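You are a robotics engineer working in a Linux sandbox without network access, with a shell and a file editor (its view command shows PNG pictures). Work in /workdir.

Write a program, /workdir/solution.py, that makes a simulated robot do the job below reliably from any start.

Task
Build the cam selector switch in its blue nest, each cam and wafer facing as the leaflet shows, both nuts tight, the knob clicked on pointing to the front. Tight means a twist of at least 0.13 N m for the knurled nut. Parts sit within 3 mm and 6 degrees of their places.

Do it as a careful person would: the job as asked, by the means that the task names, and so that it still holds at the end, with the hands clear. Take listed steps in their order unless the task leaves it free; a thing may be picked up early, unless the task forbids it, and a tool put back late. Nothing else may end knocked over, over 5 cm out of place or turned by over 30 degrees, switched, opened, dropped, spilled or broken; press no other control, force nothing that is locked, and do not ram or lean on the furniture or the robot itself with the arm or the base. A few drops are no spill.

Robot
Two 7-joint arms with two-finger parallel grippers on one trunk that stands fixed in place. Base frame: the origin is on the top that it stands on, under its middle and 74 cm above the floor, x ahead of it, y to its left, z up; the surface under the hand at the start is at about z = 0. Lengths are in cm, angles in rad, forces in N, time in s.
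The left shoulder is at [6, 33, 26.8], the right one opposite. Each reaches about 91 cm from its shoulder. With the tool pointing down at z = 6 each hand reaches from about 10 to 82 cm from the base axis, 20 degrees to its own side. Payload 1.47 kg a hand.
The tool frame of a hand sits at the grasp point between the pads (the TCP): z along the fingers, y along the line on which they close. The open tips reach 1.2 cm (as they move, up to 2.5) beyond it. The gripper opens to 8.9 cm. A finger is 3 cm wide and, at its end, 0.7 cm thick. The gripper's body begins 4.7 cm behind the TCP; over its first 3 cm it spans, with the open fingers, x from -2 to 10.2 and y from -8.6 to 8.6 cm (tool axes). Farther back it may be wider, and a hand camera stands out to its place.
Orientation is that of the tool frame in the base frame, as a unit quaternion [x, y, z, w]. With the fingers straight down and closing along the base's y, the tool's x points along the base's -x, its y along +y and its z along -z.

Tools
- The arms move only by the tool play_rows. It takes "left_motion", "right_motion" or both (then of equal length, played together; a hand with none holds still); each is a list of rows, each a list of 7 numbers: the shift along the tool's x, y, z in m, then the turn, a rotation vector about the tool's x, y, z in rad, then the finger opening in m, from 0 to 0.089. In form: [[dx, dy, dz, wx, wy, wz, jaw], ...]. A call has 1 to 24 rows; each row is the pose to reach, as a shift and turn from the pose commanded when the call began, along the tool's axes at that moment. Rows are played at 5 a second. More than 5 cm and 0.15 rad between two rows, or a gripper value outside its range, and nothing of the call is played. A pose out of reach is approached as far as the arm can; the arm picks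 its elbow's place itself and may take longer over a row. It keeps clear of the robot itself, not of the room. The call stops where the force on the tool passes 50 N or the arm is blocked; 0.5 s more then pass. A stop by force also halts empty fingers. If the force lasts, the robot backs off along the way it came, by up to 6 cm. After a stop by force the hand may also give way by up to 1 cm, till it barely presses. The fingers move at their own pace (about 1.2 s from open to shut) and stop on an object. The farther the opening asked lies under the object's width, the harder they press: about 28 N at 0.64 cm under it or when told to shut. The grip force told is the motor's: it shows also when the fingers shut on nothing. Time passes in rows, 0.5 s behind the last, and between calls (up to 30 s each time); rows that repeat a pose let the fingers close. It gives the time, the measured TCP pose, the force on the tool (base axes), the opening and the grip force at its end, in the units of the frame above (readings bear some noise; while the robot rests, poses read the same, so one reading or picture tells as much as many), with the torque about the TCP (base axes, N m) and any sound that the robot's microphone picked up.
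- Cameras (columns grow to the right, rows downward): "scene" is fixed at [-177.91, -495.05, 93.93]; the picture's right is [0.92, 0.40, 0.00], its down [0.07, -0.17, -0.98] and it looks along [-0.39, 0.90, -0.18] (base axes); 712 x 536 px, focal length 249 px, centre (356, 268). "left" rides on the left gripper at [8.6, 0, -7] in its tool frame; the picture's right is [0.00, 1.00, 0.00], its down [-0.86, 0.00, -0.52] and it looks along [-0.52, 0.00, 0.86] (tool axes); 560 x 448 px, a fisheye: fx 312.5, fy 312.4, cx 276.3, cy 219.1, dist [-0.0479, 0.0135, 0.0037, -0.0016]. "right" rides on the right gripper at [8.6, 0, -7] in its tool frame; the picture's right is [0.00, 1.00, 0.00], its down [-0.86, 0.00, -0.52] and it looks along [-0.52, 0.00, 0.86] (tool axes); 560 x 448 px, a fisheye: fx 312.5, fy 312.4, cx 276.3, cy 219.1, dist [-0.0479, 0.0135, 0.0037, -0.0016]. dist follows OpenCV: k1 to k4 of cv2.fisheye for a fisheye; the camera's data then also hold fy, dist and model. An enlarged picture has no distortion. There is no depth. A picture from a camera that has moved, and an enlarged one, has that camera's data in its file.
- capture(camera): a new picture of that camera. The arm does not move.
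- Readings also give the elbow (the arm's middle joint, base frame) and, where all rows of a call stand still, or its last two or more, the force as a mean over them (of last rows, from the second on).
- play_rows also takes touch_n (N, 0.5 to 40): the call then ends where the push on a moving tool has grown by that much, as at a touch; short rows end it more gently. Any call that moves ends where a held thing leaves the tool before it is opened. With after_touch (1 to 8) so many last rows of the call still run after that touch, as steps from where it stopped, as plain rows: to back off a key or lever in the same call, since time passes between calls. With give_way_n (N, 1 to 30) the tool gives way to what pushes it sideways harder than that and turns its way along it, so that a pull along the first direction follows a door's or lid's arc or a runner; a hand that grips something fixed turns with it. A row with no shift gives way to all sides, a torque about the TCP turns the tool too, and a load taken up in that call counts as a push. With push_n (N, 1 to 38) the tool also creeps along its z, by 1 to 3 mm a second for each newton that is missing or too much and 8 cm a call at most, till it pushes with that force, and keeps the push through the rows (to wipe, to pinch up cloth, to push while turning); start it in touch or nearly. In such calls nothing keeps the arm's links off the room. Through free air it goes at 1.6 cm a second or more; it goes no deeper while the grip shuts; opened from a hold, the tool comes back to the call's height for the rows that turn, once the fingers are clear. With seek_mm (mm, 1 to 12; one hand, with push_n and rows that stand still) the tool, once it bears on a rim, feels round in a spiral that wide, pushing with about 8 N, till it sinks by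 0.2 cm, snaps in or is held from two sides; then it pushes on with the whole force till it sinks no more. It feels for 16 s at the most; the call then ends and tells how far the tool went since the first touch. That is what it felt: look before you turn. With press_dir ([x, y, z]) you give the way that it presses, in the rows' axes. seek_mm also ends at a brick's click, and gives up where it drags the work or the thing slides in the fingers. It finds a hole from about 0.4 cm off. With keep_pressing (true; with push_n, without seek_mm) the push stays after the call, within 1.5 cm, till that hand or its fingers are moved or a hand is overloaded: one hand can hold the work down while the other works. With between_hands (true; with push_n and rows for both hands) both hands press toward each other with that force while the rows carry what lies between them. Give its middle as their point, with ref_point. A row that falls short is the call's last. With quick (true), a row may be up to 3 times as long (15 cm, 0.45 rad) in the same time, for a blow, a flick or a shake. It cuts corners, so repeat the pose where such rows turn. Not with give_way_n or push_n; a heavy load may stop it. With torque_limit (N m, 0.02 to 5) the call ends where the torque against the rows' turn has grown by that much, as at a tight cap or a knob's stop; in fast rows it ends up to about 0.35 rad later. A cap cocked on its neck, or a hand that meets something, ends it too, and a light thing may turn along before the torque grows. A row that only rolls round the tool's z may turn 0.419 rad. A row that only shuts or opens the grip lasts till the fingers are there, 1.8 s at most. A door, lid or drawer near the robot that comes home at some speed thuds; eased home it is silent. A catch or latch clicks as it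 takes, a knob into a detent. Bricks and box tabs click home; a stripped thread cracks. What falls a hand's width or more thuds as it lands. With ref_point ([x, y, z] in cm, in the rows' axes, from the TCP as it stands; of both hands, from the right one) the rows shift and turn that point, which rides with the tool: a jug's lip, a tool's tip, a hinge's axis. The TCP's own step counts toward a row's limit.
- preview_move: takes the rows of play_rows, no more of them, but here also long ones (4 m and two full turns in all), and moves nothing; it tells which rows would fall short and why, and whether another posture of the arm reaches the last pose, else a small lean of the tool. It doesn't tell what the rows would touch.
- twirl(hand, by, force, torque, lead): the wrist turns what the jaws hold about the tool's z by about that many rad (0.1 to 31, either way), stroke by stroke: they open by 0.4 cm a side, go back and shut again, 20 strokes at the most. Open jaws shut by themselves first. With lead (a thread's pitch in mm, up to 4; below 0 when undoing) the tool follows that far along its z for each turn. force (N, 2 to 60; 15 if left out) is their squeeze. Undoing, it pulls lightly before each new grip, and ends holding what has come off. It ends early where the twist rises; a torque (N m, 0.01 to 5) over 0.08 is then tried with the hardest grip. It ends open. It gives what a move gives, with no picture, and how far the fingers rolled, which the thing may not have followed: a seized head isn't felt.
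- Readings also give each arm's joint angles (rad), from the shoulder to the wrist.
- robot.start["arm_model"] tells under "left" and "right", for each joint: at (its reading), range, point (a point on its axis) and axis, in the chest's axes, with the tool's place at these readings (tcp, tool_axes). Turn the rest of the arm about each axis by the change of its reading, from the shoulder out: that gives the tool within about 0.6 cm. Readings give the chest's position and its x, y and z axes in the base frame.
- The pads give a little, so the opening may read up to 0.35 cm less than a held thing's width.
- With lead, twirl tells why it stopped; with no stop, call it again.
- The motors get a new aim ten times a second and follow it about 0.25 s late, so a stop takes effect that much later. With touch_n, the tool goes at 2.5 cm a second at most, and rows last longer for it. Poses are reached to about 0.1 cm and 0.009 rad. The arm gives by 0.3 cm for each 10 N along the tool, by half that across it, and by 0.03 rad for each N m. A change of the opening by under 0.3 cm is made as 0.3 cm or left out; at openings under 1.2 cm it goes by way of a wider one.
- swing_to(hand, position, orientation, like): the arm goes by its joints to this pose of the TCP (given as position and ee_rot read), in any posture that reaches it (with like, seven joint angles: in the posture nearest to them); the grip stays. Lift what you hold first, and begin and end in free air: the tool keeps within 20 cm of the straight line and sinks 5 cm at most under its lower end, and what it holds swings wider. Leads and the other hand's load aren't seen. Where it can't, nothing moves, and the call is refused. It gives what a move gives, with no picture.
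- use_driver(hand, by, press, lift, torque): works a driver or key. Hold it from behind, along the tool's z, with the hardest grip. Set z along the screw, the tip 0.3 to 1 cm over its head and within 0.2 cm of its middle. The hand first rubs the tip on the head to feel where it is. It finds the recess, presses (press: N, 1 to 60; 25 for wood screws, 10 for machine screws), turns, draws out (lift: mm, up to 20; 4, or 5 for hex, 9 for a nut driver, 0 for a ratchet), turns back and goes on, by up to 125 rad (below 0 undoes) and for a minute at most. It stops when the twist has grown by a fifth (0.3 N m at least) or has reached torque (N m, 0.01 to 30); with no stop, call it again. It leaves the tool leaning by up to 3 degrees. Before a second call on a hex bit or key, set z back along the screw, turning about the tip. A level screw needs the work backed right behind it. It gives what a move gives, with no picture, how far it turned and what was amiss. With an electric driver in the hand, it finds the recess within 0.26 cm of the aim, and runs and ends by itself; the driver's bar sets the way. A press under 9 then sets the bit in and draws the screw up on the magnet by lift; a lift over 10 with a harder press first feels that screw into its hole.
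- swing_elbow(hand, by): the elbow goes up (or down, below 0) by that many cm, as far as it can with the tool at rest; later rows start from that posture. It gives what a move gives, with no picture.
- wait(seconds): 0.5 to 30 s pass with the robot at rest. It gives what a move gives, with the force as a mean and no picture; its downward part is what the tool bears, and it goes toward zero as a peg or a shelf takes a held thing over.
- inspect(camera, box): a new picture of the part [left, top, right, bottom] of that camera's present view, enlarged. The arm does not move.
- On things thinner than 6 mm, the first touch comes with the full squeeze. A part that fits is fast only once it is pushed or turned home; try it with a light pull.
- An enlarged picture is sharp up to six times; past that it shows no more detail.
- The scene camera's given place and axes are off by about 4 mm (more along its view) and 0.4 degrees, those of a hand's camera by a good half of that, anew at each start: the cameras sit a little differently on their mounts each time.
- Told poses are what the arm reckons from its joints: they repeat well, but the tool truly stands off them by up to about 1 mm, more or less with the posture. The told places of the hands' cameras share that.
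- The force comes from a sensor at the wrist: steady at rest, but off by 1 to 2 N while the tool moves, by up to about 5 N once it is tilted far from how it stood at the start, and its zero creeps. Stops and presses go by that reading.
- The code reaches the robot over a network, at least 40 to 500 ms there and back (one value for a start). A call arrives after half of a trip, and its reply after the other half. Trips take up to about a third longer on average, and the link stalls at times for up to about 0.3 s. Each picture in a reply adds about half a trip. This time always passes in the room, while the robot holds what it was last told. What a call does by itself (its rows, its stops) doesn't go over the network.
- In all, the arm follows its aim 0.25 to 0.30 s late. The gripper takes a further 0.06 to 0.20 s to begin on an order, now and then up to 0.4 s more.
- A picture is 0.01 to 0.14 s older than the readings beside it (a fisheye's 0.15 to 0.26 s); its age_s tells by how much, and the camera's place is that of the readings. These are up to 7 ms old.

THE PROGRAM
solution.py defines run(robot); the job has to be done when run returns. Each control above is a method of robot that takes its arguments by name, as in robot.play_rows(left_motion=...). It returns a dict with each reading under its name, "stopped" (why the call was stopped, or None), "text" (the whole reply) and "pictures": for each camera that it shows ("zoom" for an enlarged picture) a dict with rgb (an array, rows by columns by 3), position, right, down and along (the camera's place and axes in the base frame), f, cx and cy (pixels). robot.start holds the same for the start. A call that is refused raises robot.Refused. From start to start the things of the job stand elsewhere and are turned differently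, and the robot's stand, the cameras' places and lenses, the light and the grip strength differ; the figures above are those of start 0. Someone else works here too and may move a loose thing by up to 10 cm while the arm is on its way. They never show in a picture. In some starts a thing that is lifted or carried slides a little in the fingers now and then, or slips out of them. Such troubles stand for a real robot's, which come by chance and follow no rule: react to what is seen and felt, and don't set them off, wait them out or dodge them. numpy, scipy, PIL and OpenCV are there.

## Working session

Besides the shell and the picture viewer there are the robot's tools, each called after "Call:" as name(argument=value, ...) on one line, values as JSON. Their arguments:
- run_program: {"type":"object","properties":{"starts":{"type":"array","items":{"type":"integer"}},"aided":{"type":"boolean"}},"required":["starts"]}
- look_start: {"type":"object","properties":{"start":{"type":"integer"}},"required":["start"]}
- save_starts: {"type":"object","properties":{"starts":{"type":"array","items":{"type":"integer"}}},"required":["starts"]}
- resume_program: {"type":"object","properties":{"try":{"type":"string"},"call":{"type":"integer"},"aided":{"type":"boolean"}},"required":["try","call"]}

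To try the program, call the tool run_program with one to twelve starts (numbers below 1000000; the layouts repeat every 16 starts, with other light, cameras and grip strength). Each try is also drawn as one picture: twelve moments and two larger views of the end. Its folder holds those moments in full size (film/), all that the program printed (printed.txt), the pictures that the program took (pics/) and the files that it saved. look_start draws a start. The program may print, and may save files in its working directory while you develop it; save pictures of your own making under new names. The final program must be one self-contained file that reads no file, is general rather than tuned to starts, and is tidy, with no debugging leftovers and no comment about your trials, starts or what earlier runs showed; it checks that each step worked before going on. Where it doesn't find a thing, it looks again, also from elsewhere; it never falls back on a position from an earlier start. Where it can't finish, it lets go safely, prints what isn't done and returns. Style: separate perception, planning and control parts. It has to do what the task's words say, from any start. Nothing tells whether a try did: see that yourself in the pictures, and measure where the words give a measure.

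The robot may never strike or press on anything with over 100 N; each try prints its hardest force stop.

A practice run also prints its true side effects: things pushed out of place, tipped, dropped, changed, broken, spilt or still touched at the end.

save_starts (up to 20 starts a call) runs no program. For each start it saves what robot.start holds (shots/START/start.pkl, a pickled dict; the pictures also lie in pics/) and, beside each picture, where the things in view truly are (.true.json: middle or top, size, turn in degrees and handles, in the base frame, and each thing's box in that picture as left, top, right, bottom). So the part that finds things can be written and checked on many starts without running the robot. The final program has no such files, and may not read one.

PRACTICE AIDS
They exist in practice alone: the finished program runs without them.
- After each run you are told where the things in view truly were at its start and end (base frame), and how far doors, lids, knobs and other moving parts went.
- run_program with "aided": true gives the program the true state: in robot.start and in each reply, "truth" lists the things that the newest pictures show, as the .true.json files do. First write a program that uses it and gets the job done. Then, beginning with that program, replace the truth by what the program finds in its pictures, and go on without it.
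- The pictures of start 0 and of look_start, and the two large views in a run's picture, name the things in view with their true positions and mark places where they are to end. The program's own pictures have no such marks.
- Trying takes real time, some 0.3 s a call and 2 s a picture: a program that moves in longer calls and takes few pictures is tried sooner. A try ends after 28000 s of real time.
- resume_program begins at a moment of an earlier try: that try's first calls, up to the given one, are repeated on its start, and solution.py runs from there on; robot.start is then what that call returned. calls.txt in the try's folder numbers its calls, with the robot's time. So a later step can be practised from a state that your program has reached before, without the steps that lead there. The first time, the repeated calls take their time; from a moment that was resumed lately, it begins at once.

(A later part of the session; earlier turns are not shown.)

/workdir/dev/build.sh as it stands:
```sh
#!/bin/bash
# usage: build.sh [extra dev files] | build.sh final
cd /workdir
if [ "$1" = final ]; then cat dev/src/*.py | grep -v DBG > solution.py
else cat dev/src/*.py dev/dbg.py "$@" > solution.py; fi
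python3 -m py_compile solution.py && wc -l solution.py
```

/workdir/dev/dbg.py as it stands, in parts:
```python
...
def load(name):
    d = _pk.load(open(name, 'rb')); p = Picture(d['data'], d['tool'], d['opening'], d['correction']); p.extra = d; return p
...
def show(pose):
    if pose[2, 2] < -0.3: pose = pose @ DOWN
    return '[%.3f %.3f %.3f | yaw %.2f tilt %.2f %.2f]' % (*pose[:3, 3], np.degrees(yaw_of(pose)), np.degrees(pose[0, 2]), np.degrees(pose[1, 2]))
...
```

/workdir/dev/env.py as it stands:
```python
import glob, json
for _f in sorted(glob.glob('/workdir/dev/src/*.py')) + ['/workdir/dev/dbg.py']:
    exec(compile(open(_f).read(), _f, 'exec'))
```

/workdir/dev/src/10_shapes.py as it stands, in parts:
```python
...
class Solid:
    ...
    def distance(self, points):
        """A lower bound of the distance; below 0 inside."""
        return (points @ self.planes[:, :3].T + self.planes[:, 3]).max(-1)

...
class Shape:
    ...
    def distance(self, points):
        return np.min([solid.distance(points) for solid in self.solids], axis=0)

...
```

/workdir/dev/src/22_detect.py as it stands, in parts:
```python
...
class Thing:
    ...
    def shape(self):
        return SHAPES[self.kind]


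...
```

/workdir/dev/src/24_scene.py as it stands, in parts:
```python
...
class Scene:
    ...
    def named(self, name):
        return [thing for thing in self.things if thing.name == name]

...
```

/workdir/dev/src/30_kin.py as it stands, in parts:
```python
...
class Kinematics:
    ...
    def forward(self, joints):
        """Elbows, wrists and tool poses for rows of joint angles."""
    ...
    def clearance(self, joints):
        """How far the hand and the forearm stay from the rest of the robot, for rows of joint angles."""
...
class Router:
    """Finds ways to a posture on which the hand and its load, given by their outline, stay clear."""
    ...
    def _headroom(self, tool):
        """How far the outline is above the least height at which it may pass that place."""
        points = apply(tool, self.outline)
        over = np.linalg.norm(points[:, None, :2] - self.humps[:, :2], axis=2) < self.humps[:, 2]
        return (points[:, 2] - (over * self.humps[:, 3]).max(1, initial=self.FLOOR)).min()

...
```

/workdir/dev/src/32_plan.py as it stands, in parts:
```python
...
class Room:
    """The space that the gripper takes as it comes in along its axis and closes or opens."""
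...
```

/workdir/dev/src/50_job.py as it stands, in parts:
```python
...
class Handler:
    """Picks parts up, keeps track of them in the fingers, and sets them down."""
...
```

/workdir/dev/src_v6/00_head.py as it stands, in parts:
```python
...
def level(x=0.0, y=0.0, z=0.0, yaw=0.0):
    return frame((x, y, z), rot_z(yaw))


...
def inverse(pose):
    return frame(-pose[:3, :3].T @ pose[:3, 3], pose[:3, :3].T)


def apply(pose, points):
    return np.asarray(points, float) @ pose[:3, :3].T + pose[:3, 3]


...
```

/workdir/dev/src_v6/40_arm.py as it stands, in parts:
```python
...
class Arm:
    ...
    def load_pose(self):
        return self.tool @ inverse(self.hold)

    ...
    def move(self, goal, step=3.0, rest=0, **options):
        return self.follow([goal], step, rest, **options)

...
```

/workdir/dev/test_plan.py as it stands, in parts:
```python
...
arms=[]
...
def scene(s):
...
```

Call:
resume_program(try="051_start108", call=911, aided=true)

```text
start 108: the program ran to its end; ended at 2061 s after 261 calls; force stops 0; side effects: none; picture: runs/055_start108/film.png
truly, at the start (base frame, cm): oven thermostat middle [18.0, -1.3, 5.1], turned 17.0 degrees; red switch cam middle [29.0, -21.6, 0.5], turned -104.0 degrees; contact wafer middle [21.3, 22.2, 0.5], turned -99.0 degrees; yellow switch cam middle [29.3, -39.9, 0.5], turned 19.0 degrees; contact wafer middle [36.3, 16.1, 0.5], turned 40.0 degrees; blue switch cam middle [18.4, -38.6, 0.5], turned -94.0 degrees; contact wafer middle [22.1, 40.1, 0.5], turned 7.0 degrees; green switch cam middle [29.3, -32.6, 0.5], turned -7.0 degrees; contact wafer middle [33.4, 35.0, 0.5], turned -112.0 degrees; selector front plate middle [15.1, -19.1, 0.7], turned 144.0 degrees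; knurled nut middle [39.5, -9.4, 0.6], turned -20.0 degrees; knurled nut middle [37.9, -17.0, 0.6], turned -75.0 degrees; selector knob middle [33.4, -46.4, 1.0], turned -115.0 degrees; selector switch leaflet middle [58.2, -10.0, 13.3], turned -96.0 degrees
truly, at the end (base frame, cm): oven thermostat middle [30.7, -3.0, 6.3], turned -92.0 degrees; contact wafer middle [30.0, -2.9, 6.8], turned -92.0 degrees; contact wafer middle [30.0, -2.9, 4.6], turned -92.0 degrees; contact wafer middle [30.0, -3.0, 7.9], turned -92.0 degrees; contact wafer middle [30.0, -2.9, 5.7], turned -92.0 degrees; selector front plate middle [30.5, -3.0, 9.2], turned 88.0 degrees; knurled nut middle [30.4, -6.3, 9.3], turned -109.0 degrees; knurled nut middle [30.6, 0.3, 9.3], turned -7.0 degrees
DBG state /workdir/runs/051_start108/state12.pkl 1545.4 1545.4
Trying again: the nut slipped.
DBG found nut [29.736 -1.322  9.325] tilt 180
Trying again: the nut could not be gripped where it lay.
DBG found nut [30.293 -1.034  9.339] tilt 180
DBG found nut [31.708 15.302  1.005] tilt 88
DBG found nut [40.765 21.306  0.517] tilt 1
```

Call:
resume_program(try="051_start107", call=474, aided=true)

```text
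start 107: the program ran to its end; ended at 995 s after 51 calls; force stops 0; side effects: none; picture: runs/056_start107/film.png
truly, at the start (base frame, cm): oven thermostat middle [21.1, 3.9, 5.1], turned 52.0 degrees; red switch cam middle [19.9, -35.6, 0.5], turned -77.0 degrees; contact wafer middle [21.1, 18.8, 0.5], turned -72.0 degrees; yellow switch cam middle [37.3, -47.8, 0.5], turned -5.0 degrees; contact wafer middle [38.6, 9.6, 0.5], turned -93.0 degrees; blue switch cam middle [32.0, -50.6, 0.5], turned 60.0 degrees; contact wafer middle [21.3, 32.1, 0.5], turned -21.0 degrees; green switch cam middle [27.1, -39.8, 0.5], turned 92.0 degrees; contact wafer middle [33.8, 23.3, 0.5], turned -93.0 degrees; selector front plate middle [14.5, -17.2, 0.7], turned -85.0 degrees; knurled nut middle [34.8, -25.2, 0.6], turned 81.0 degrees; knurled nut middle [39.6, -22.4, 0.6], turned -123.0 degrees; selector knob middle [27.8, -57.3, 1.0], turned 79.0 degrees; selector switch leaflet middle [57.3, -0.9, 13.3], turned -99.0 degrees
truly, at the end (base frame, cm): oven thermostat middle [30.7, -13.0, 6.3], turned -91.0 degrees; red switch cam middle [30.2, -13.0, 4.6], turned 179.0 degrees; contact wafer middle [30.0, -13.0, 5.7], turned -90.0 degrees; yellow switch cam middle [30.6, -12.7, 5.7], turned 89.0 degrees; contact wafer middle [30.1, -13.0, 4.6], turned -91.0 degrees; blue switch cam middle [30.8, -13.0, 6.7], turned 0.0 degrees; contact wafer middle [21.3, 32.1, 0.5], turned -21.0 degrees; green switch cam middle [27.1, -39.8, 0.5], turned 92.0 degrees; contact wafer middle [33.8, 23.3, 0.5], turned -93.0 degrees; selector front plate middle [14.5, -17.2, 0.7], turned -85.0 degrees; knurled nut middle [34.8, -25.2, 0.6], turned 81.0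 degrees; knurled nut middle [39.6, -22.4, 0.6], turned -123.0 degrees; selector knob middle [27.8, -57.3, 1.0], turned 79.0 degrees
DBG state /workdir/runs/051_start107/state07.pkl 888.7 888.7
Trying again: the blue cam slipped.
DBG found blue cam [ 29.263 -18.364   1.723] tilt 1
```

Call:
resume_program(try="051_start106", call=676, aided=true)

```text
start 106: the program ran to its end; ended at 1629 s after 123 calls; force stops 0; side effects: none; picture: runs/057_start106/film.png
truly, at the start (base frame, cm): oven thermostat middle [8.7, 15.8, 5.1], turned 163.0 degrees; red switch cam middle [11.1, -2.3, 0.5], turned -75.0 degrees; contact wafer middle [20.9, 38.6, 0.5], turned -102.0 degrees; yellow switch cam middle [17.9, -16.7, 0.5], turned -117.0 degrees; contact wafer middle [34.5, 38.7, 0.5], turned 156.0 degrees; blue switch cam middle [25.2, -8.7, 0.5], turned -139.0 degrees; contact wafer middle [18.0, 55.3, 0.5], turned -100.0 degrees; green switch cam middle [43.2, -9.4, 0.5], turned 79.0 degrees; contact wafer middle [40.6, 60.2, 0.5], turned 94.0 degrees; selector front plate middle [41.8, 24.4, 0.7], turned -158.0 degrees; knurled nut middle [40.6, 9.3, 0.6], turned -54.0 degrees; knurled nut middle [35.8, 5.6, 0.6], turned -118.0 degrees; selector knob middle [29.1, -25.2, 1.0], turned -30.0 degrees; selector switch leaflet middle [60.7, 19.3, 13.3], turned -90.0 degrees
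truly, at the end (base frame, cm): oven thermostat middle [30.7, 17.0, 6.3], turned -89.0 degrees; red switch cam middle [30.2, 17.0, 4.6], turned -179.0 degrees; contact wafer middle [20.9, 38.6, 0.5], turned -102.0 degrees; yellow switch cam middle [30.6, 17.4, 5.7], turned 91.0 degrees; contact wafer middle [30.1, 17.0, 4.6], turned -89.0 degrees; blue switch cam middle [30.9, 17.0, 6.7], turned 1.0 degrees; contact wafer middle [30.1, 17.1, 5.7], turned -89.0 degrees; green switch cam middle [30.5, 16.7, 7.8], turned -89.0 degrees; contact wafer middle [30.1, 17.1, 6.8], turned -89.0 degrees; selector front plate middle [41.8, 24.4, 0.7], turned -158.0 degrees; knurled nut middle [40.6, 9.3, 0.6], turned -54.0 degrees; knurled nut middle [35.8, 5.6, 0.6], turned -118.0 degrees; selector knob middle [29.1, -25.2, 1.0], turned -30.0 degrees
DBG state /workdir/runs/051_start106/state10.pkl 1348.7 1348.7
Trying again: the green cam slipped.
DBG found green cam [49.263 16.537  0.98 ] tilt 90
DBG found green cam [40.551 37.538  0.534] tilt 0
```

Call:
resume_program(try="051_start109", call=755, aided=true)

```text
start 109: the program ran to its end; ended at 1658 s after 194 calls; force stops 0; side effects: none; picture: runs/058_start109/film.png
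truly, at the start (base frame, cm): oven thermostat middle [31.4, 13.9, 5.1], turned 33.0 degrees; red switch cam middle [19.1, -28.0, 0.5], turned -40.0 degrees; contact wafer middle [10.2, 15.2, 0.5], turned -114.0 degrees; yellow switch cam middle [37.8, -24.8, 0.5], turned -6.0 degrees; contact wafer middle [34.5, 26.0, 0.5], turned -129.0 degrees; blue switch cam middle [16.6, -36.1, 0.5], turned -95.0 degrees; contact wafer middle [24.3, 41.8, 0.5], turned 64.0 degrees; green switch cam middle [31.3, -22.3, 0.5], turned 54.0 degrees; contact wafer middle [39.7, 38.3, 0.5], turned 118.0 degrees; selector front plate middle [18.6, -7.3, 0.7], turned 14.0 degrees; knurled nut middle [37.6, -13.7, 0.6], turned 58.0 degrees; knurled nut middle [42.7, -14.7, 0.6], turned -77.0 degrees; selector knob middle [28.5, -44.4, 1.0], turned 122.0 degrees; selector switch leaflet middle [59.7, 2.0, 13.3], turned -86.0 degrees
truly, at the end (base frame, cm): oven thermostat middle [30.7, -3.0, 6.3], turned -92.0 degrees; contact wafer middle [30.0, -3.0, 4.6], turned -92.0 degrees; contact wafer middle [30.0, -3.0, 5.7], turned -92.0 degrees; contact wafer middle [30.0, -3.0, 7.9], turned -92.0 degrees; contact wafer middle [30.0, -3.0, 6.8], turned -92.0 degrees; selector front plate middle [30.5, -3.0, 9.2], turned -92.0 degrees; knurled nut middle [30.4, -6.3, 9.3], turned 31.0 degrees; knurled nut middle [30.6, 0.3, 9.3], turned 170.0 degrees; selector knob middle [28.5, -44.4, 1.0], turned 122.0 degrees
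DBG state /workdir/runs/051_start109/state11.pkl 1281.4 1281.4
Trying again: the nut slipped.
DBG found nut [49.095  1.558  0.989] tilt 90
Trying again: the nut needs another grasp.
DBG found nut [40.216 14.439  0.538] tilt 0
```

```bash
cd /workdir; cp -r dev/src dev/src_v7; cat > dev/turncam.py <<'E'


# ---- practice harness: leaves each cam turned once
_let_go0, _TURNED = Handler.let_go, []


def _let_go_turned(arm):
    if arm.load.kind == 'cam' and arm.load_pose[2, 3] > 3 and arm.load.name not in _TURNED and arm.robot.start.get('truth'):
        _TURNED.append(arm.load.name)
        arm.move(arm.load_pose @ level(yaw=0.095 * (-1) ** len(_TURNED)) @ arm.hold)
    return _let_go0(arm)


Handler.let_go = staticmethod(_let_go_turned)
E
dev/build.sh dev/turncam.py
```

```text
2323 solution.py
```

Call:
run_program(starts=[122,123], aided=true)

```text
start 122: the program ran to its end; ended at 1280 s after 809 calls; force stops 0; side effects: none; picture: runs/059_start122/film.png
truly, at the start (base frame, cm): oven thermostat middle [8.7, 15.8, 5.1], turned 163.0 degrees; red switch cam middle [11.1, -2.3, 0.5], turned -75.0 degrees; contact wafer middle [20.9, 38.6, 0.5], turned -102.0 degrees; yellow switch cam middle [17.9, -16.7, 0.5], turned -117.0 degrees; contact wafer middle [34.4, 38.7, 0.5], turned 156.0 degrees; blue switch cam middle [25.2, -8.7, 0.5], turned -139.0 degrees; contact wafer middle [18.0, 55.3, 0.5], turned -100.0 degrees; green switch cam middle [43.2, -9.4, 0.5], turned 79.0 degrees; contact wafer middle [40.5, 60.2, 0.5], turned 94.0 degrees; selector front plate middle [41.8, 24.5, 0.7], turned -158.0 degrees; knurled nut middle [40.5, 9.4, 0.6], turned -54.0 degrees; knurled nut middle [35.8, 5.6, 0.6], turned -118.0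 degrees; selector knob middle [29.1, -25.2, 1.0], turned -30.0 degrees; selector switch leaflet middle [60.7, 19.4, 13.3], turned -90.0 degrees
truly, at the end (base frame, cm): oven thermostat middle [30.7, 17.0, 6.3], turned -92.0 degrees; red switch cam middle [30.2, 17.0, 4.6], turned 178.0 degrees; contact wafer middle [30.0, 17.1, 7.9], turned -92.0 degrees; yellow switch cam middle [30.5, 17.3, 5.7], turned 88.0 degrees; contact wafer middle [30.0, 17.0, 4.6], turned -92.0 degrees; blue switch cam middle [30.9, 17.0, 6.7], turned -2.0 degrees; contact wafer middle [30.0, 17.0, 5.7], turned -92.0 degrees; green switch cam middle [30.5, 16.6, 7.8], turned -92.0 degrees; contact wafer middle [30.0, 17.0, 6.8], turned -92.0 degrees; selector front plate middle [30.5, 17.0, 9.2], turned -92.0 degrees; knurled nut middle [30.4, 13.7, 9.3], turned -164.0 degrees; knurled nut middle [30.6, 20.3, 9.3], turned -47.0 degrees; selector knob middle [30.5, 17.0, 11.1], turned -92.0 degrees
The red cam has turned on the shaft and is set on again.
DBG caught wafer 4.40 [0. 0.]
The yellow cam has turned on the shaft and is set on again.
The blue cam has turned on the shaft and is set on again.
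The green cam has turned on the shaft and is set on again.
DBG pressed [-5.   4.5 19.8] True
The switch is built.

start 123: the program ran to its end; ended at 665 s after 369 calls; force stops 0; side effects: none; picture: runs/059_start123/film.png
truly, at the start (base frame, cm): oven thermostat middle [21.1, 3.9, 5.1], turned 52.0 degrees; red switch cam middle [19.9, -35.6, 0.5], turned -77.0 degrees; contact wafer middle [21.1, 18.8, 0.5], turned -72.0 degrees; yellow switch cam middle [37.3, -47.8, 0.5], turned -5.0 degrees; contact wafer middle [38.6, 9.5, 0.5], turned -93.0 degrees; blue switch cam middle [32.0, -50.6, 0.5], turned 60.0 degrees; contact wafer middle [21.3, 32.1, 0.5], turned -21.0 degrees; green switch cam middle [27.1, -39.8, 0.5], turned 92.0 degrees; contact wafer middle [33.8, 23.3, 0.5], turned -93.0 degrees; selector front plate middle [14.5, -17.2, 0.7], turned -85.0 degrees; knurled nut middle [34.8, -25.2, 0.6], turned 81.0 degrees; knurled nut middle [39.5, -22.4, 0.6], turned -123.0 degrees; selector knob middle [27.8, -57.3, 1.0], turned 79.0 degrees; selector switch leaflet middle [57.3, -0.9, 13.3], turned -99.0 degrees
truly, at the end (base frame, cm): oven thermostat middle [30.7, -13.0, 6.3], turned -90.0 degrees; red switch cam middle [30.2, -13.0, 4.6], turned -179.0 degrees; contact wafer middle [21.1, 18.8, 0.5], turned -72.0 degrees; yellow switch cam middle [39.8, -47.4, 1.0], turned -46.0 degrees; contact wafer middle [30.0, -12.9, 4.6], turned -90.0 degrees; blue switch cam middle [32.0, -50.6, 0.5], turned 60.0 degrees; contact wafer middle [21.3, 32.1, 0.5], turned -21.0 degrees; green switch cam middle [27.1, -39.8, 0.5], turned 92.0 degrees; contact wafer middle [33.8, 23.3, 0.5], turned -93.0 degrees; selector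 front plate middle [14.5, -17.2, 0.7], turned -85.0 degrees; knurled nut middle [34.8, -25.2, 0.6], turned 81.0 degrees; knurled nut middle [39.5, -22.4, 0.6], turned -123.0 degrees; selector knob middle [27.8, -57.3, 1.0], turned 79.0 degrees
DBG slipped red cam [24.970 -35.940 6.240 | yaw 140.47 tilt 25.03 -20.62] t 170
Trying again: the red cam slipped out of the fingers.
DBG found red cam [ 20.246 -35.099   0.499] tilt 1
The red cam has turned on the shaft and is set on again.
DBG slipped yellow cam [33.910 -31.620 7.610 | yaw -110.68 tilt 0.16 -0.03] t 458
Trying again: the yellow cam slipped out of the fingers.
DBG found yellow cam [ 35.158 -38.843   0.514] tilt 180
DBG found yellow cam [ 39.868 -47.473   1.052] tilt 89
Trying again: the right arm did not get to the yellow cam.
Trying again: the right arm did not get to the yellow cam.
Trying again: the right arm did not get to the yellow cam.
Trying again: the right arm did not get to the yellow cam.
Trying again: the right arm did not get to the yellow cam.
Trying again: the right arm did not get to the yellow cam.
Trying again: the right arm did not get to the yellow cam.
Trying again: the right arm did not get to the yellow cam.
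Trying again: the right arm did not get to the yellow cam.
Trying again: the right arm did not get to the yellow cam.
Trying again: the right arm did not get to the yellow cam.
Trying again: the right arm did not get to the yellow cam.
Trying again: the right arm did not get to the yellow cam.
Not finished: the yellow cam could not be built in. Still to go on: yellow cam, wafer, blue cam, wafer, green cam, wafer, plate, nut, nut, knob.
```

```bash
cd /workdir; grep -n "DBG cam off" runs/059_start12*/log.txt | cut -c1-120; n=$(grep -n "39.868" runs/059_start123/log.txt | head -1 | cut -d: -f1); sed -n "$((n-32)),$((n+32))p" runs/059_start123/log.txt | cut -c1-330
```

```text
runs/059_start122/log.txt:200:DBG cam off red cam -0.106 1.00
runs/059_start122/log.txt:277:DBG cam off red cam 0.004 1.00
runs/059_start122/log.txt:341:DBG cam off yellow cam 0.092 1.00
runs/059_start122/log.txt:418:DBG cam off yellow cam -0.005 1.00
runs/059_start122/log.txt:480:DBG cam off blue cam -0.100 1.00
runs/059_start122/log.txt:557:DBG cam off blue cam 0.001 1.00
runs/059_start122/log.txt:636:DBG cam off green cam 0.070 1.00
runs/059_start122/log.txt:713:DBG cam off green cam -0.001 1.00
runs/059_start123/log.txt:251:DBG cam off red cam -0.092 1.00
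runs/059_start123/log.txt:328:DBG cam off red cam -0.002 1.00
runs/059_start123/log.txt:384:DBG cam off red cam 0.002 1.00
     swing [-0.    -0.45   0.     2.3    0.     1.292 -0.007] off 0.01
     l t 546.8 [40.660 33.120 28.860 | yaw 179.66 tilt -0.11 0.34] miss [ 0.027 -0.13  -0.062] F [-0.2 -0.2  0.5] Mz 0.02 gap 2.75 
     swing refused [30.756 -26.024 20.000 | yaw 112.77 tilt 0.00 0.00] [ 0.    -0.452 -0.005  2.3    0.002  1.29  -0.014] [ 0.789  0.702  0.601  1.236 -0.387  1.316  0.2  ] it found no way there; nothing moved
     swing [ 0.57  -0.45   0.     2.3    0.     1.292 -0.014] off 0.01
     l t 548.3 [35.140 14.270 28.840 | yaw 146.54 tilt 0.08 -0.14] miss [ 0.001  0.028 -0.042] F [-0.2 -0.2  0.3] Mz 0.02 gap 2.75 
     swing refused [30.756 -26.024 20.000 | yaw 112.77 tilt 0.00 0.00] [ 0.579 -0.449 -0.007  2.299 -0.003  1.293 -0.01 ] [ 0.789  0.702  0.601  1.236 -0.387  1.316  0.2  ] it found no way there; nothing moved
     swing [ 0.858 -0.45   0.     2.3    0.     1.292 -0.01 ] off 0.02
     l t 549.5 [28.650 6.860 28.840 | yaw 130.10 tilt -0.05 -0.10] miss [-0.056 -0.063 -0.042] F [-0.2 -0.3  0.5] Mz 0.02 gap 2.75 
     swing refused [30.756 -26.024 20.000 | yaw 112.77 tilt 0.00 0.00] [ 0.838 -0.452  0.017  2.3    0.005  1.293 -0.019] [ 0.789  0.702  0.601  1.236 -0.387  1.316  0.2  ] it found no way there; nothing moved
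     no route [ 0.838 -0.452  0.017  2.3    0.005  1.293 -0.019] [ 0.789  0.702  0.601  1.236 -0.387  1.316  0.2  ] None
     swing refused [30.756 -26.024 20.000 | yaw 112.77 tilt 0.00 0.00] [ 0.838 -0.452  0.017  2.3    0.005  1.293 -0.019] [ 1.558  0.702 -0.601  1.236  0.387  1.316 -0.2  ] it found no way there; nothing moved
     swing [ 1.2   -0.45   0.     2.3    0.     1.292 -0.019] off 0.03
     l t 551.1 [18.500 0.740 28.830 | yaw 110.04 tilt -0.07 -0.09] miss [-0.051  0.022 -0.032] F [-0.3 -0.1  0.1] Mz 0.02 gap 2.75 
     swing refused [30.756 -26.024 20.000 | yaw 112.77 tilt 0.00 0.00] [ 1.166 -0.45   0.031  2.299  0.012  1.293 -0.031] [ 1.558  0.702 -0.601  1.236  0.387  1.316 -0.2  ] it found no way there; nothing moved
     swing [-0.    -0.45   0.     2.3    0.     1.292 -0.031] off 0.0
     l t 554.1 [40.650 32.870 28.830 | yaw 178.17 tilt 0.23 -0.12] miss [ 0.021  0.119 -0.032] F [-0.1 -0.2  0.3] Mz 0.01 gap 2.75 
     swing refused [30.756 -26.024 20.000 | yaw 112.77 tilt 0.00 0.00] [ 0.002 -0.447  0.002  2.297  0.     1.295 -0.028] [ 1.558  0.702 -0.601  1.236  0.387  1.316 -0.2  ] it found no way there; nothing moved
     no route [ 0.002 -0.447  0.002  2.297  0.     1.295 -0.028] [ 1.558  0.702 -0.601  1.236  0.387  1.316 -0.2  ] None
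     no route [-0.089  0.525  0.288  1.714 -0.742  2.004  2.592] [-1.4    0.35   0.     1.5    0.     1.292  0.   ] None
     swing [ 1.085  0.395  0.035  1.604 -0.015  1.143  2.05 ] off 0.02
     l t 558.1 [31.680 -19.090 20.020 | yaw -126.92 tilt -0.10 -0.05] miss [ 0.08   0.027 -0.02 ] F [-0.1  0.   0.2] Mz 0.01 gap 2.75 
     l t 559.7 [31.680 -19.080 20.010 | yaw -126.92 tilt -0.15 -0.20] miss [ 0.088  0.021 -0.01 ] F [-0.1 -0.1  0.3] Mz 0.02 gap 8.88 
     no route [-0.089  0.525  0.288  1.714 -0.742  2.004  2.592] [-1.4    0.35   0.     1.5    0.     1.292  0.   ] None
     no route [-0.089  0.525  0.288  1.714 -0.742  2.004  2.592] [-1.4    0.35   0.     1.5    0.     1.292  0.   ] None
     swing [ 1.11   0.551  0.013  1.367 -0.007  1.224  0.95 ] off 0.02
     l t 562.0 [33.180 -23.030 20.020 | yaw 170.13 tilt -0.23 0.02] miss [ 0.032 -0.001 -0.02 ] F [-0.2  0.   0.3] Mz 0.02 gap 8.88 
     l t 562.8 [33.180 -23.010 20.030 | yaw 170.24 tilt -0.23 0.02] miss [ 0.029 -0.021 -0.03 ] F [-0.2 -0.1  0.3] Mz 0.01 gap 8.88 
     no route [-0.089  0.525  0.288  1.714 -0.742  2.004  2.592] [-1.4    0.35   0.     1.5    0.     1.292  0.   ] None
  twins [(0.92, 210.0), (0.9, 204.0), (0.66, 82.0), (0.67, 86.0)]
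     snap s037_examine
     snap s038_examine
  dot 5.14145122534714
  examined yellow cam [39.751 -47.457 1.500 | yaw 0.00 tilt 0.00 0.00] (np.float64(2.2940741857660405), np.float64(2.2940741857660405), 2.0) 2 -> ('[40.053 -46.893 1.219 | yaw -76.81 tilt -41.08 -39.94]', array([ 39.868, -47.473,   1.052]), np.float64(89.38724928922313))
PICK yellow cam right [40.053 -46.893 1.219 | yaw -76.81 tilt -41.08 -39.94] hold [-1.487 2.475 0.535 | yaw 31.00 tilt -29.51 49.11] lean 0.0 cost 1.7
     r t 571.5 [44.760 -43.390 19.950 | yaw 50.96 tilt 36.57 38.91] miss [-0.063  0.017 -0.021] F [ 1.1 -0.2 -0.3] Mz -0.09 gap 2.05 
     swing [-0.14  -0.45   0.     2.3    0.     1.292  0.   ] off 0.01
     l t 573.7 [40.240 37.910 28.730 | yaw -171.85 tilt -0.36 0.20] miss [-0.041 -0.101  0.068] F [-0.4 -0.3  0.3] Mz 0.02 gap 8.88 
     swing [-1.4    0.35   0.     1.5    0.     1.292  0.   ] off 0.05
     l t 576.7 [15.880 89.750 25.800 | yaw -99.82 tilt 0.00 0.00] miss [-0.023  0.099  0.054] F [-0.3 -0.2  0.2] Mz 0.02 gap 8.88 
     no route [-0.089  0.525  0.286  1.714 -0.742  2.004  2.592] [-0.126 -0.322 -0.248  2.44  -0.103  1.021 -2.65 ] None
     no route [-0.089  0.525  0.286  1.714 -0.742  2.004  2.592] [ 0.521 -0.474 -0.833  2.425 -0.401  1.089 -2.4  ] None
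     no route [-0.089  0.525  0.286  1.714 -0.742  2.004  2.592] [-0.807 -0.338  0.391  2.44   0.137  1.024 -2.85 ] None
TROUBLE the right arm did not get to the yellow cam
PICK yellow cam right [40.053 -46.893 1.219 | yaw -76.81 tilt -41.08 -39.94] hold [-1.487 2.475 0.535 | yaw -149.00 tilt -29.51 49.11] lean 0.0 cost 2.5
     r t 580.1 [44.750 -43.400 19.950 | yaw 50.90 tilt 36.58 38.87] miss [-0.058  0.018 -0.008] F [ 1.   0.  -0.3] Mz -0.07 gap 2.05 
     no route [-0.089  0.525  0.286  1.714 -0.742  2.004  2.592] [-0.269 -0.314 -0.114  2.441 -0.053  1.017  0.45 ] None
     no route [-0.089  0.525  0.286  1.714 -0.742  2.004  2.592] [-0.929 -0.358  0.504  2.438  0.186  1.031  0.25 ] None
     no route [-0.089  0.525  0.286  1.714 -0.742  2.004  2.592] [ 0.44  -0.438 -0.764  2.429 -0.351  1.072  0.7  ] None
TROUBLE the right arm did not get to the yellow cam
PICK yellow cam right [40.053 -46.893 1.219 | yaw -76.81 tilt -41.08 -39.94] hold [-1.617 2.208 0.535 | yaw 36.73 tilt -34.27 45.92] lean 0.1 cost 5.9
     r t 583.9 [44.750 -43.400 19.950 | yaw 50.90 tilt 36.58 38.87] miss [-0.058  0.018 -0.008] F [ 1.   0.  -0.3] Mz -0.06 gap 2.05 
     no route [-0.089  0.525  0.286  1.714 -0.742  2.004  2.592] [-0.345 -0.445 -0.001  2.575 -0.067  0.928 -2.65 ] None
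     no route [-0.089  0.525  0.286  1.714 -0.742  2.004  2.592] [ 0.316 -0.543 -0.61   2.556 -0.433  1.006 -2.35 ] None
     no route [-0.089  0.525  0.286  1.714 -0.742  2.004  2.592] [-2.567  0.665  2.319  2.538 -0.615  1.097 -2.2  ] None
TROUBLE the right arm did not get to the yellow cam
PICK yellow cam right [40.053 -46.893 1.219 | yaw -76.81 tilt -41.08 -39.94] hold [-1.617 2.208 0.535 | yaw -143.27 tilt -34.27 45.92] lean -0.1 cost 7.1
     r t 588.0 [44.750 -43.400 19.950 | yaw 50.90 tilt 36.58 38.87] miss [-0.058  0.018 -0.008] F [ 1.   0.  -0.3] Mz -0.07 gap 2.05 
     no route [-0.089  0.525  0.286  1.714 -0.742  2.004  2.592] [-0.207 -0.449 -0.131  2.573 -0.139  0.934  0.55 ] None
     no route [-0.089  0.525  0.286  1.714 -0.742  2.004  2.592] [-0.873 -0.506  0.494  2.57   0.229  0.948  0.25 ] None
     no route [-0.089  0.525  0.286  1.714 -0.742  2.004  2.592] [ 0.423 -0.585 -0.701  2.55  -0.504  1.037  0.85 ] None
TROUBLE the right arm did not get to the yellow cam
PICK yellow cam right [40.053 -46.893 1.219 | yaw -76.81 tilt -41.08 -39.94] hold [-1.345 2.721 0.535 | yaw -154.73 tilt -24.46 51.81] lean 0.1 cost 9.3
     r t 592.8 [44.750 -43.400 19.950 | yaw 50.90 tilt 36.58 38.87] miss [-0.058  0.018 -0.008] F [ 1.1  0.  -0.2] Mz -0.08 gap 2.05 
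     no route [-0.089  0.525  0.286  1.714 -0.742  2.004  2.592] [-0.162 -0.187 -0.254  2.301 -0.021  1.119  0.4  ] None
     no route [-0.089  0.525  0.286  1.714 -0.742  2.004  2.592] [-0.783 -0.192  0.338  2.3    0.097  1.123  0.3  ] None
```

```bash
cd /workdir; cat > /tmp/t3.py <<'E'
exec(open('/workdir/dev/test_plan.py').read().split("if __name__")[0])
sc=scene(11); K=arms[1].kinematics; leaf=sc.named('leaflet')[0]; print(show(leaf.pose))
q=np.array([-0.089,0.525,0.288,1.714,-0.742,2.004,2.592]); e,w,t=K.forward(q); print(e,w,show(t[0]))
R=Router(K,Room(0,2.05).corners,sc.things)
print('wrist',leaf.shape.distance(apply(inverse(leaf.pose),w)),'outline',leaf.shape.distance(apply(inverse(leaf.pose),apply(t[0],R.outline))).min(),'head',R._headroom(t[0]),'room',K.clearance(q))
E
python3 /tmp/t3.py; grep -n "PICK yellow" -A22 runs/059_start123/log.txt | sed -n 24,50p | cut -c1-200
```

```text
[47.875 0.375 0.000 | yaw -98.78 tilt 0.00 0.00]
[[ 25.109 -33.197  49.621]] [[ 56.31  -25.999  35.206]] [44.785 -43.362 19.957 | yaw 50.98 tilt 36.55 38.92]
wrist [5.953] outline 2.2072464039680937 head 14.338815990579391 room [25.769]
--
385:PICK yellow cam right [35.163 -39.176 1.051 | yaw -89.03 tilt -0.15 0.26] hold [-0.976 0.128 -1.982 | yaw 172.50 tilt 22.37 -2.95] lean 0.4 cost 1.0
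386-     r t 507.2 [30.530 -12.980 19.980 | yaw -140.85 tilt 0.07 0.15] miss [ 0.016 -0.019  0.02 ] F [ 0.1 -0.3 -0.1] Mz 0.01 gap 3.27 
387-     swing [-0.478 -0.206 -0.142  2.333  0.268  1.304  0.7  ] off 0.01
388-     r t 509.3 [36.350 -47.310 20.000 | yaw 98.28 tilt 3.11 -22.00] miss [ 0.068 -0.013 -0.029] F [ 0.  -0.5  0.1] Mz -0.01 gap 3.27 
389-     r t 511.2 [35.480 -41.470 6.220 | yaw 98.61 tilt 3.26 -22.20] miss [-0.004  0.014  0.046] F [ 0.  -0.4  0.3] Mz 0.0 gap 3.27 
390-  lying [35.177 -39.152 1.046 | yaw -88.64 tilt 0.07 -0.10] share 0.99
391-     snap s035_pick
392-     r t 512.3 [35.440 -41.130 5.330 | yaw 98.95 tilt 3.60 -22.56] miss [ 0.012  0.049 -0.015] F [ 0.4 -0.5  0.4] Mz 0.01 gap 3.27 
393-     r t 514.7 [35.310 -40.090 3.010 | yaw 98.78 tilt 3.48 -22.50] miss [-0.032  0.015  0.03 ] F [ 0.2 -0.5  0.2] Mz 0.01 gap 3.27 
394-     r t 516.3 [35.300 -40.090 3.010 | yaw 98.78 tilt 3.48 -22.50] miss [-0.033  0.025  0.031] F [ 0.3 -0.6  0.5] Mz 0.01 gap 2.27 
395-     r t 518.0 [35.350 -40.130 6.040 | yaw 98.78 tilt 3.48 -22.50] miss [-0.002 -0.018 -0.015] F [ 0.2 -0.2  0.2] Mz 0.01 gap 2.27 
396-     r t 521.8 [42.250 -46.060 5.730 | yaw 50.95 tilt 36.74 39.01] miss [ 0.011  0.03  -0.07 ] F [ 1.1 -0.2 -0.4] Mz -0.09 gap 2.27 
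397-     r t 522.6 [42.190 -46.090 5.730 | yaw 50.95 tilt 36.81 38.87] miss [ 0.031  0.054 -0.011] F [ 0.9 -0.4 -0.5] Mz -0.09 gap 2.27 
398-  held share 0.97 change [-0.003  0.013 -0.01   0.    -0.004 -0.005]
399-     r t 527.0 [42.190 -46.150 2.730 | yaw 50.83 tilt 36.62 38.88] miss [ 0.135  0.003 -0.018] F [ 0.7 -0.4  0.2] Mz -0.07 gap 2.27 stopped in row 16 (right hand): the force on the tool changed by
400-     r t 528.2 [42.190 -46.150 2.720 | yaw 50.83 tilt 36.62 38.88] miss [-0.009 -0.001  0.004] F [ 0.9 -0.2 -0.3] Mz -0.07 gap 2.75 
401-     r t 529.6 [42.190 -46.140 2.720 | yaw 50.83 tilt 36.62 38.88] miss [-0.012  0.006 -0.003] F [ 0.7 -0.1 -0.3] Mz -0.05 gap 3.6 
402-     r t 532.4 [44.760 -43.390 4.100 | yaw 50.96 tilt 36.57 38.91] miss [-0.089  0.016 -0.011] F [ 1.  -0.2 -0.3] Mz -0.1 gap 3.6 
403-     r t 534.2 [44.750 -43.370 20.000 | yaw 51.02 tilt 36.48 38.91] miss [-0.021  0.042 -0.047] F [ 0.9 -0.2 -0.4] Mz -0.08 gap 3.55 
404-     r t 536.0 [44.760 -43.380 19.970 | yaw 50.90 tilt 36.64 38.80] miss [-0.048  0.025 -0.036] F [ 0.9 -0.1 -0.5] Mz -0.06 gap 8.88 
405-     no route [-0.089  0.525  0.288  1.714 -0.742  2.004  2.592] [-0.397 -0.334  0.     2.257  0.     1.219 -0.9  ] None
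406-     no route [-0.089  0.525  0.288  1.714 -0.742  2.004  2.592] [ 0.258 -0.404 -0.564  2.251 -0.224  1.245 -0.7  ] None
407-     no route [-0.089  0.525  0.288  1.714 -0.742  2.004  2.592] [-1.051 -0.404  0.564  2.251  0.224  1.245 -1.1  ] None
--
478:PICK yellow cam right [40.053 -46.893 1.219 | yaw -76.81 tilt -41.08 -39.94] hold [-1.487 2.475 0.535 | yaw 31.00 tilt -29.51 49.11] lean 0.0 cost 1.7
479-     r t 571.5 [44.760 -43.390 19.950 | yaw 50.96 tilt 36.57 38.91] miss [-0.063  0.017 -0.021] F [ 1.1 -0.2 -0.3] Mz -0.09 gap 2.05 
```

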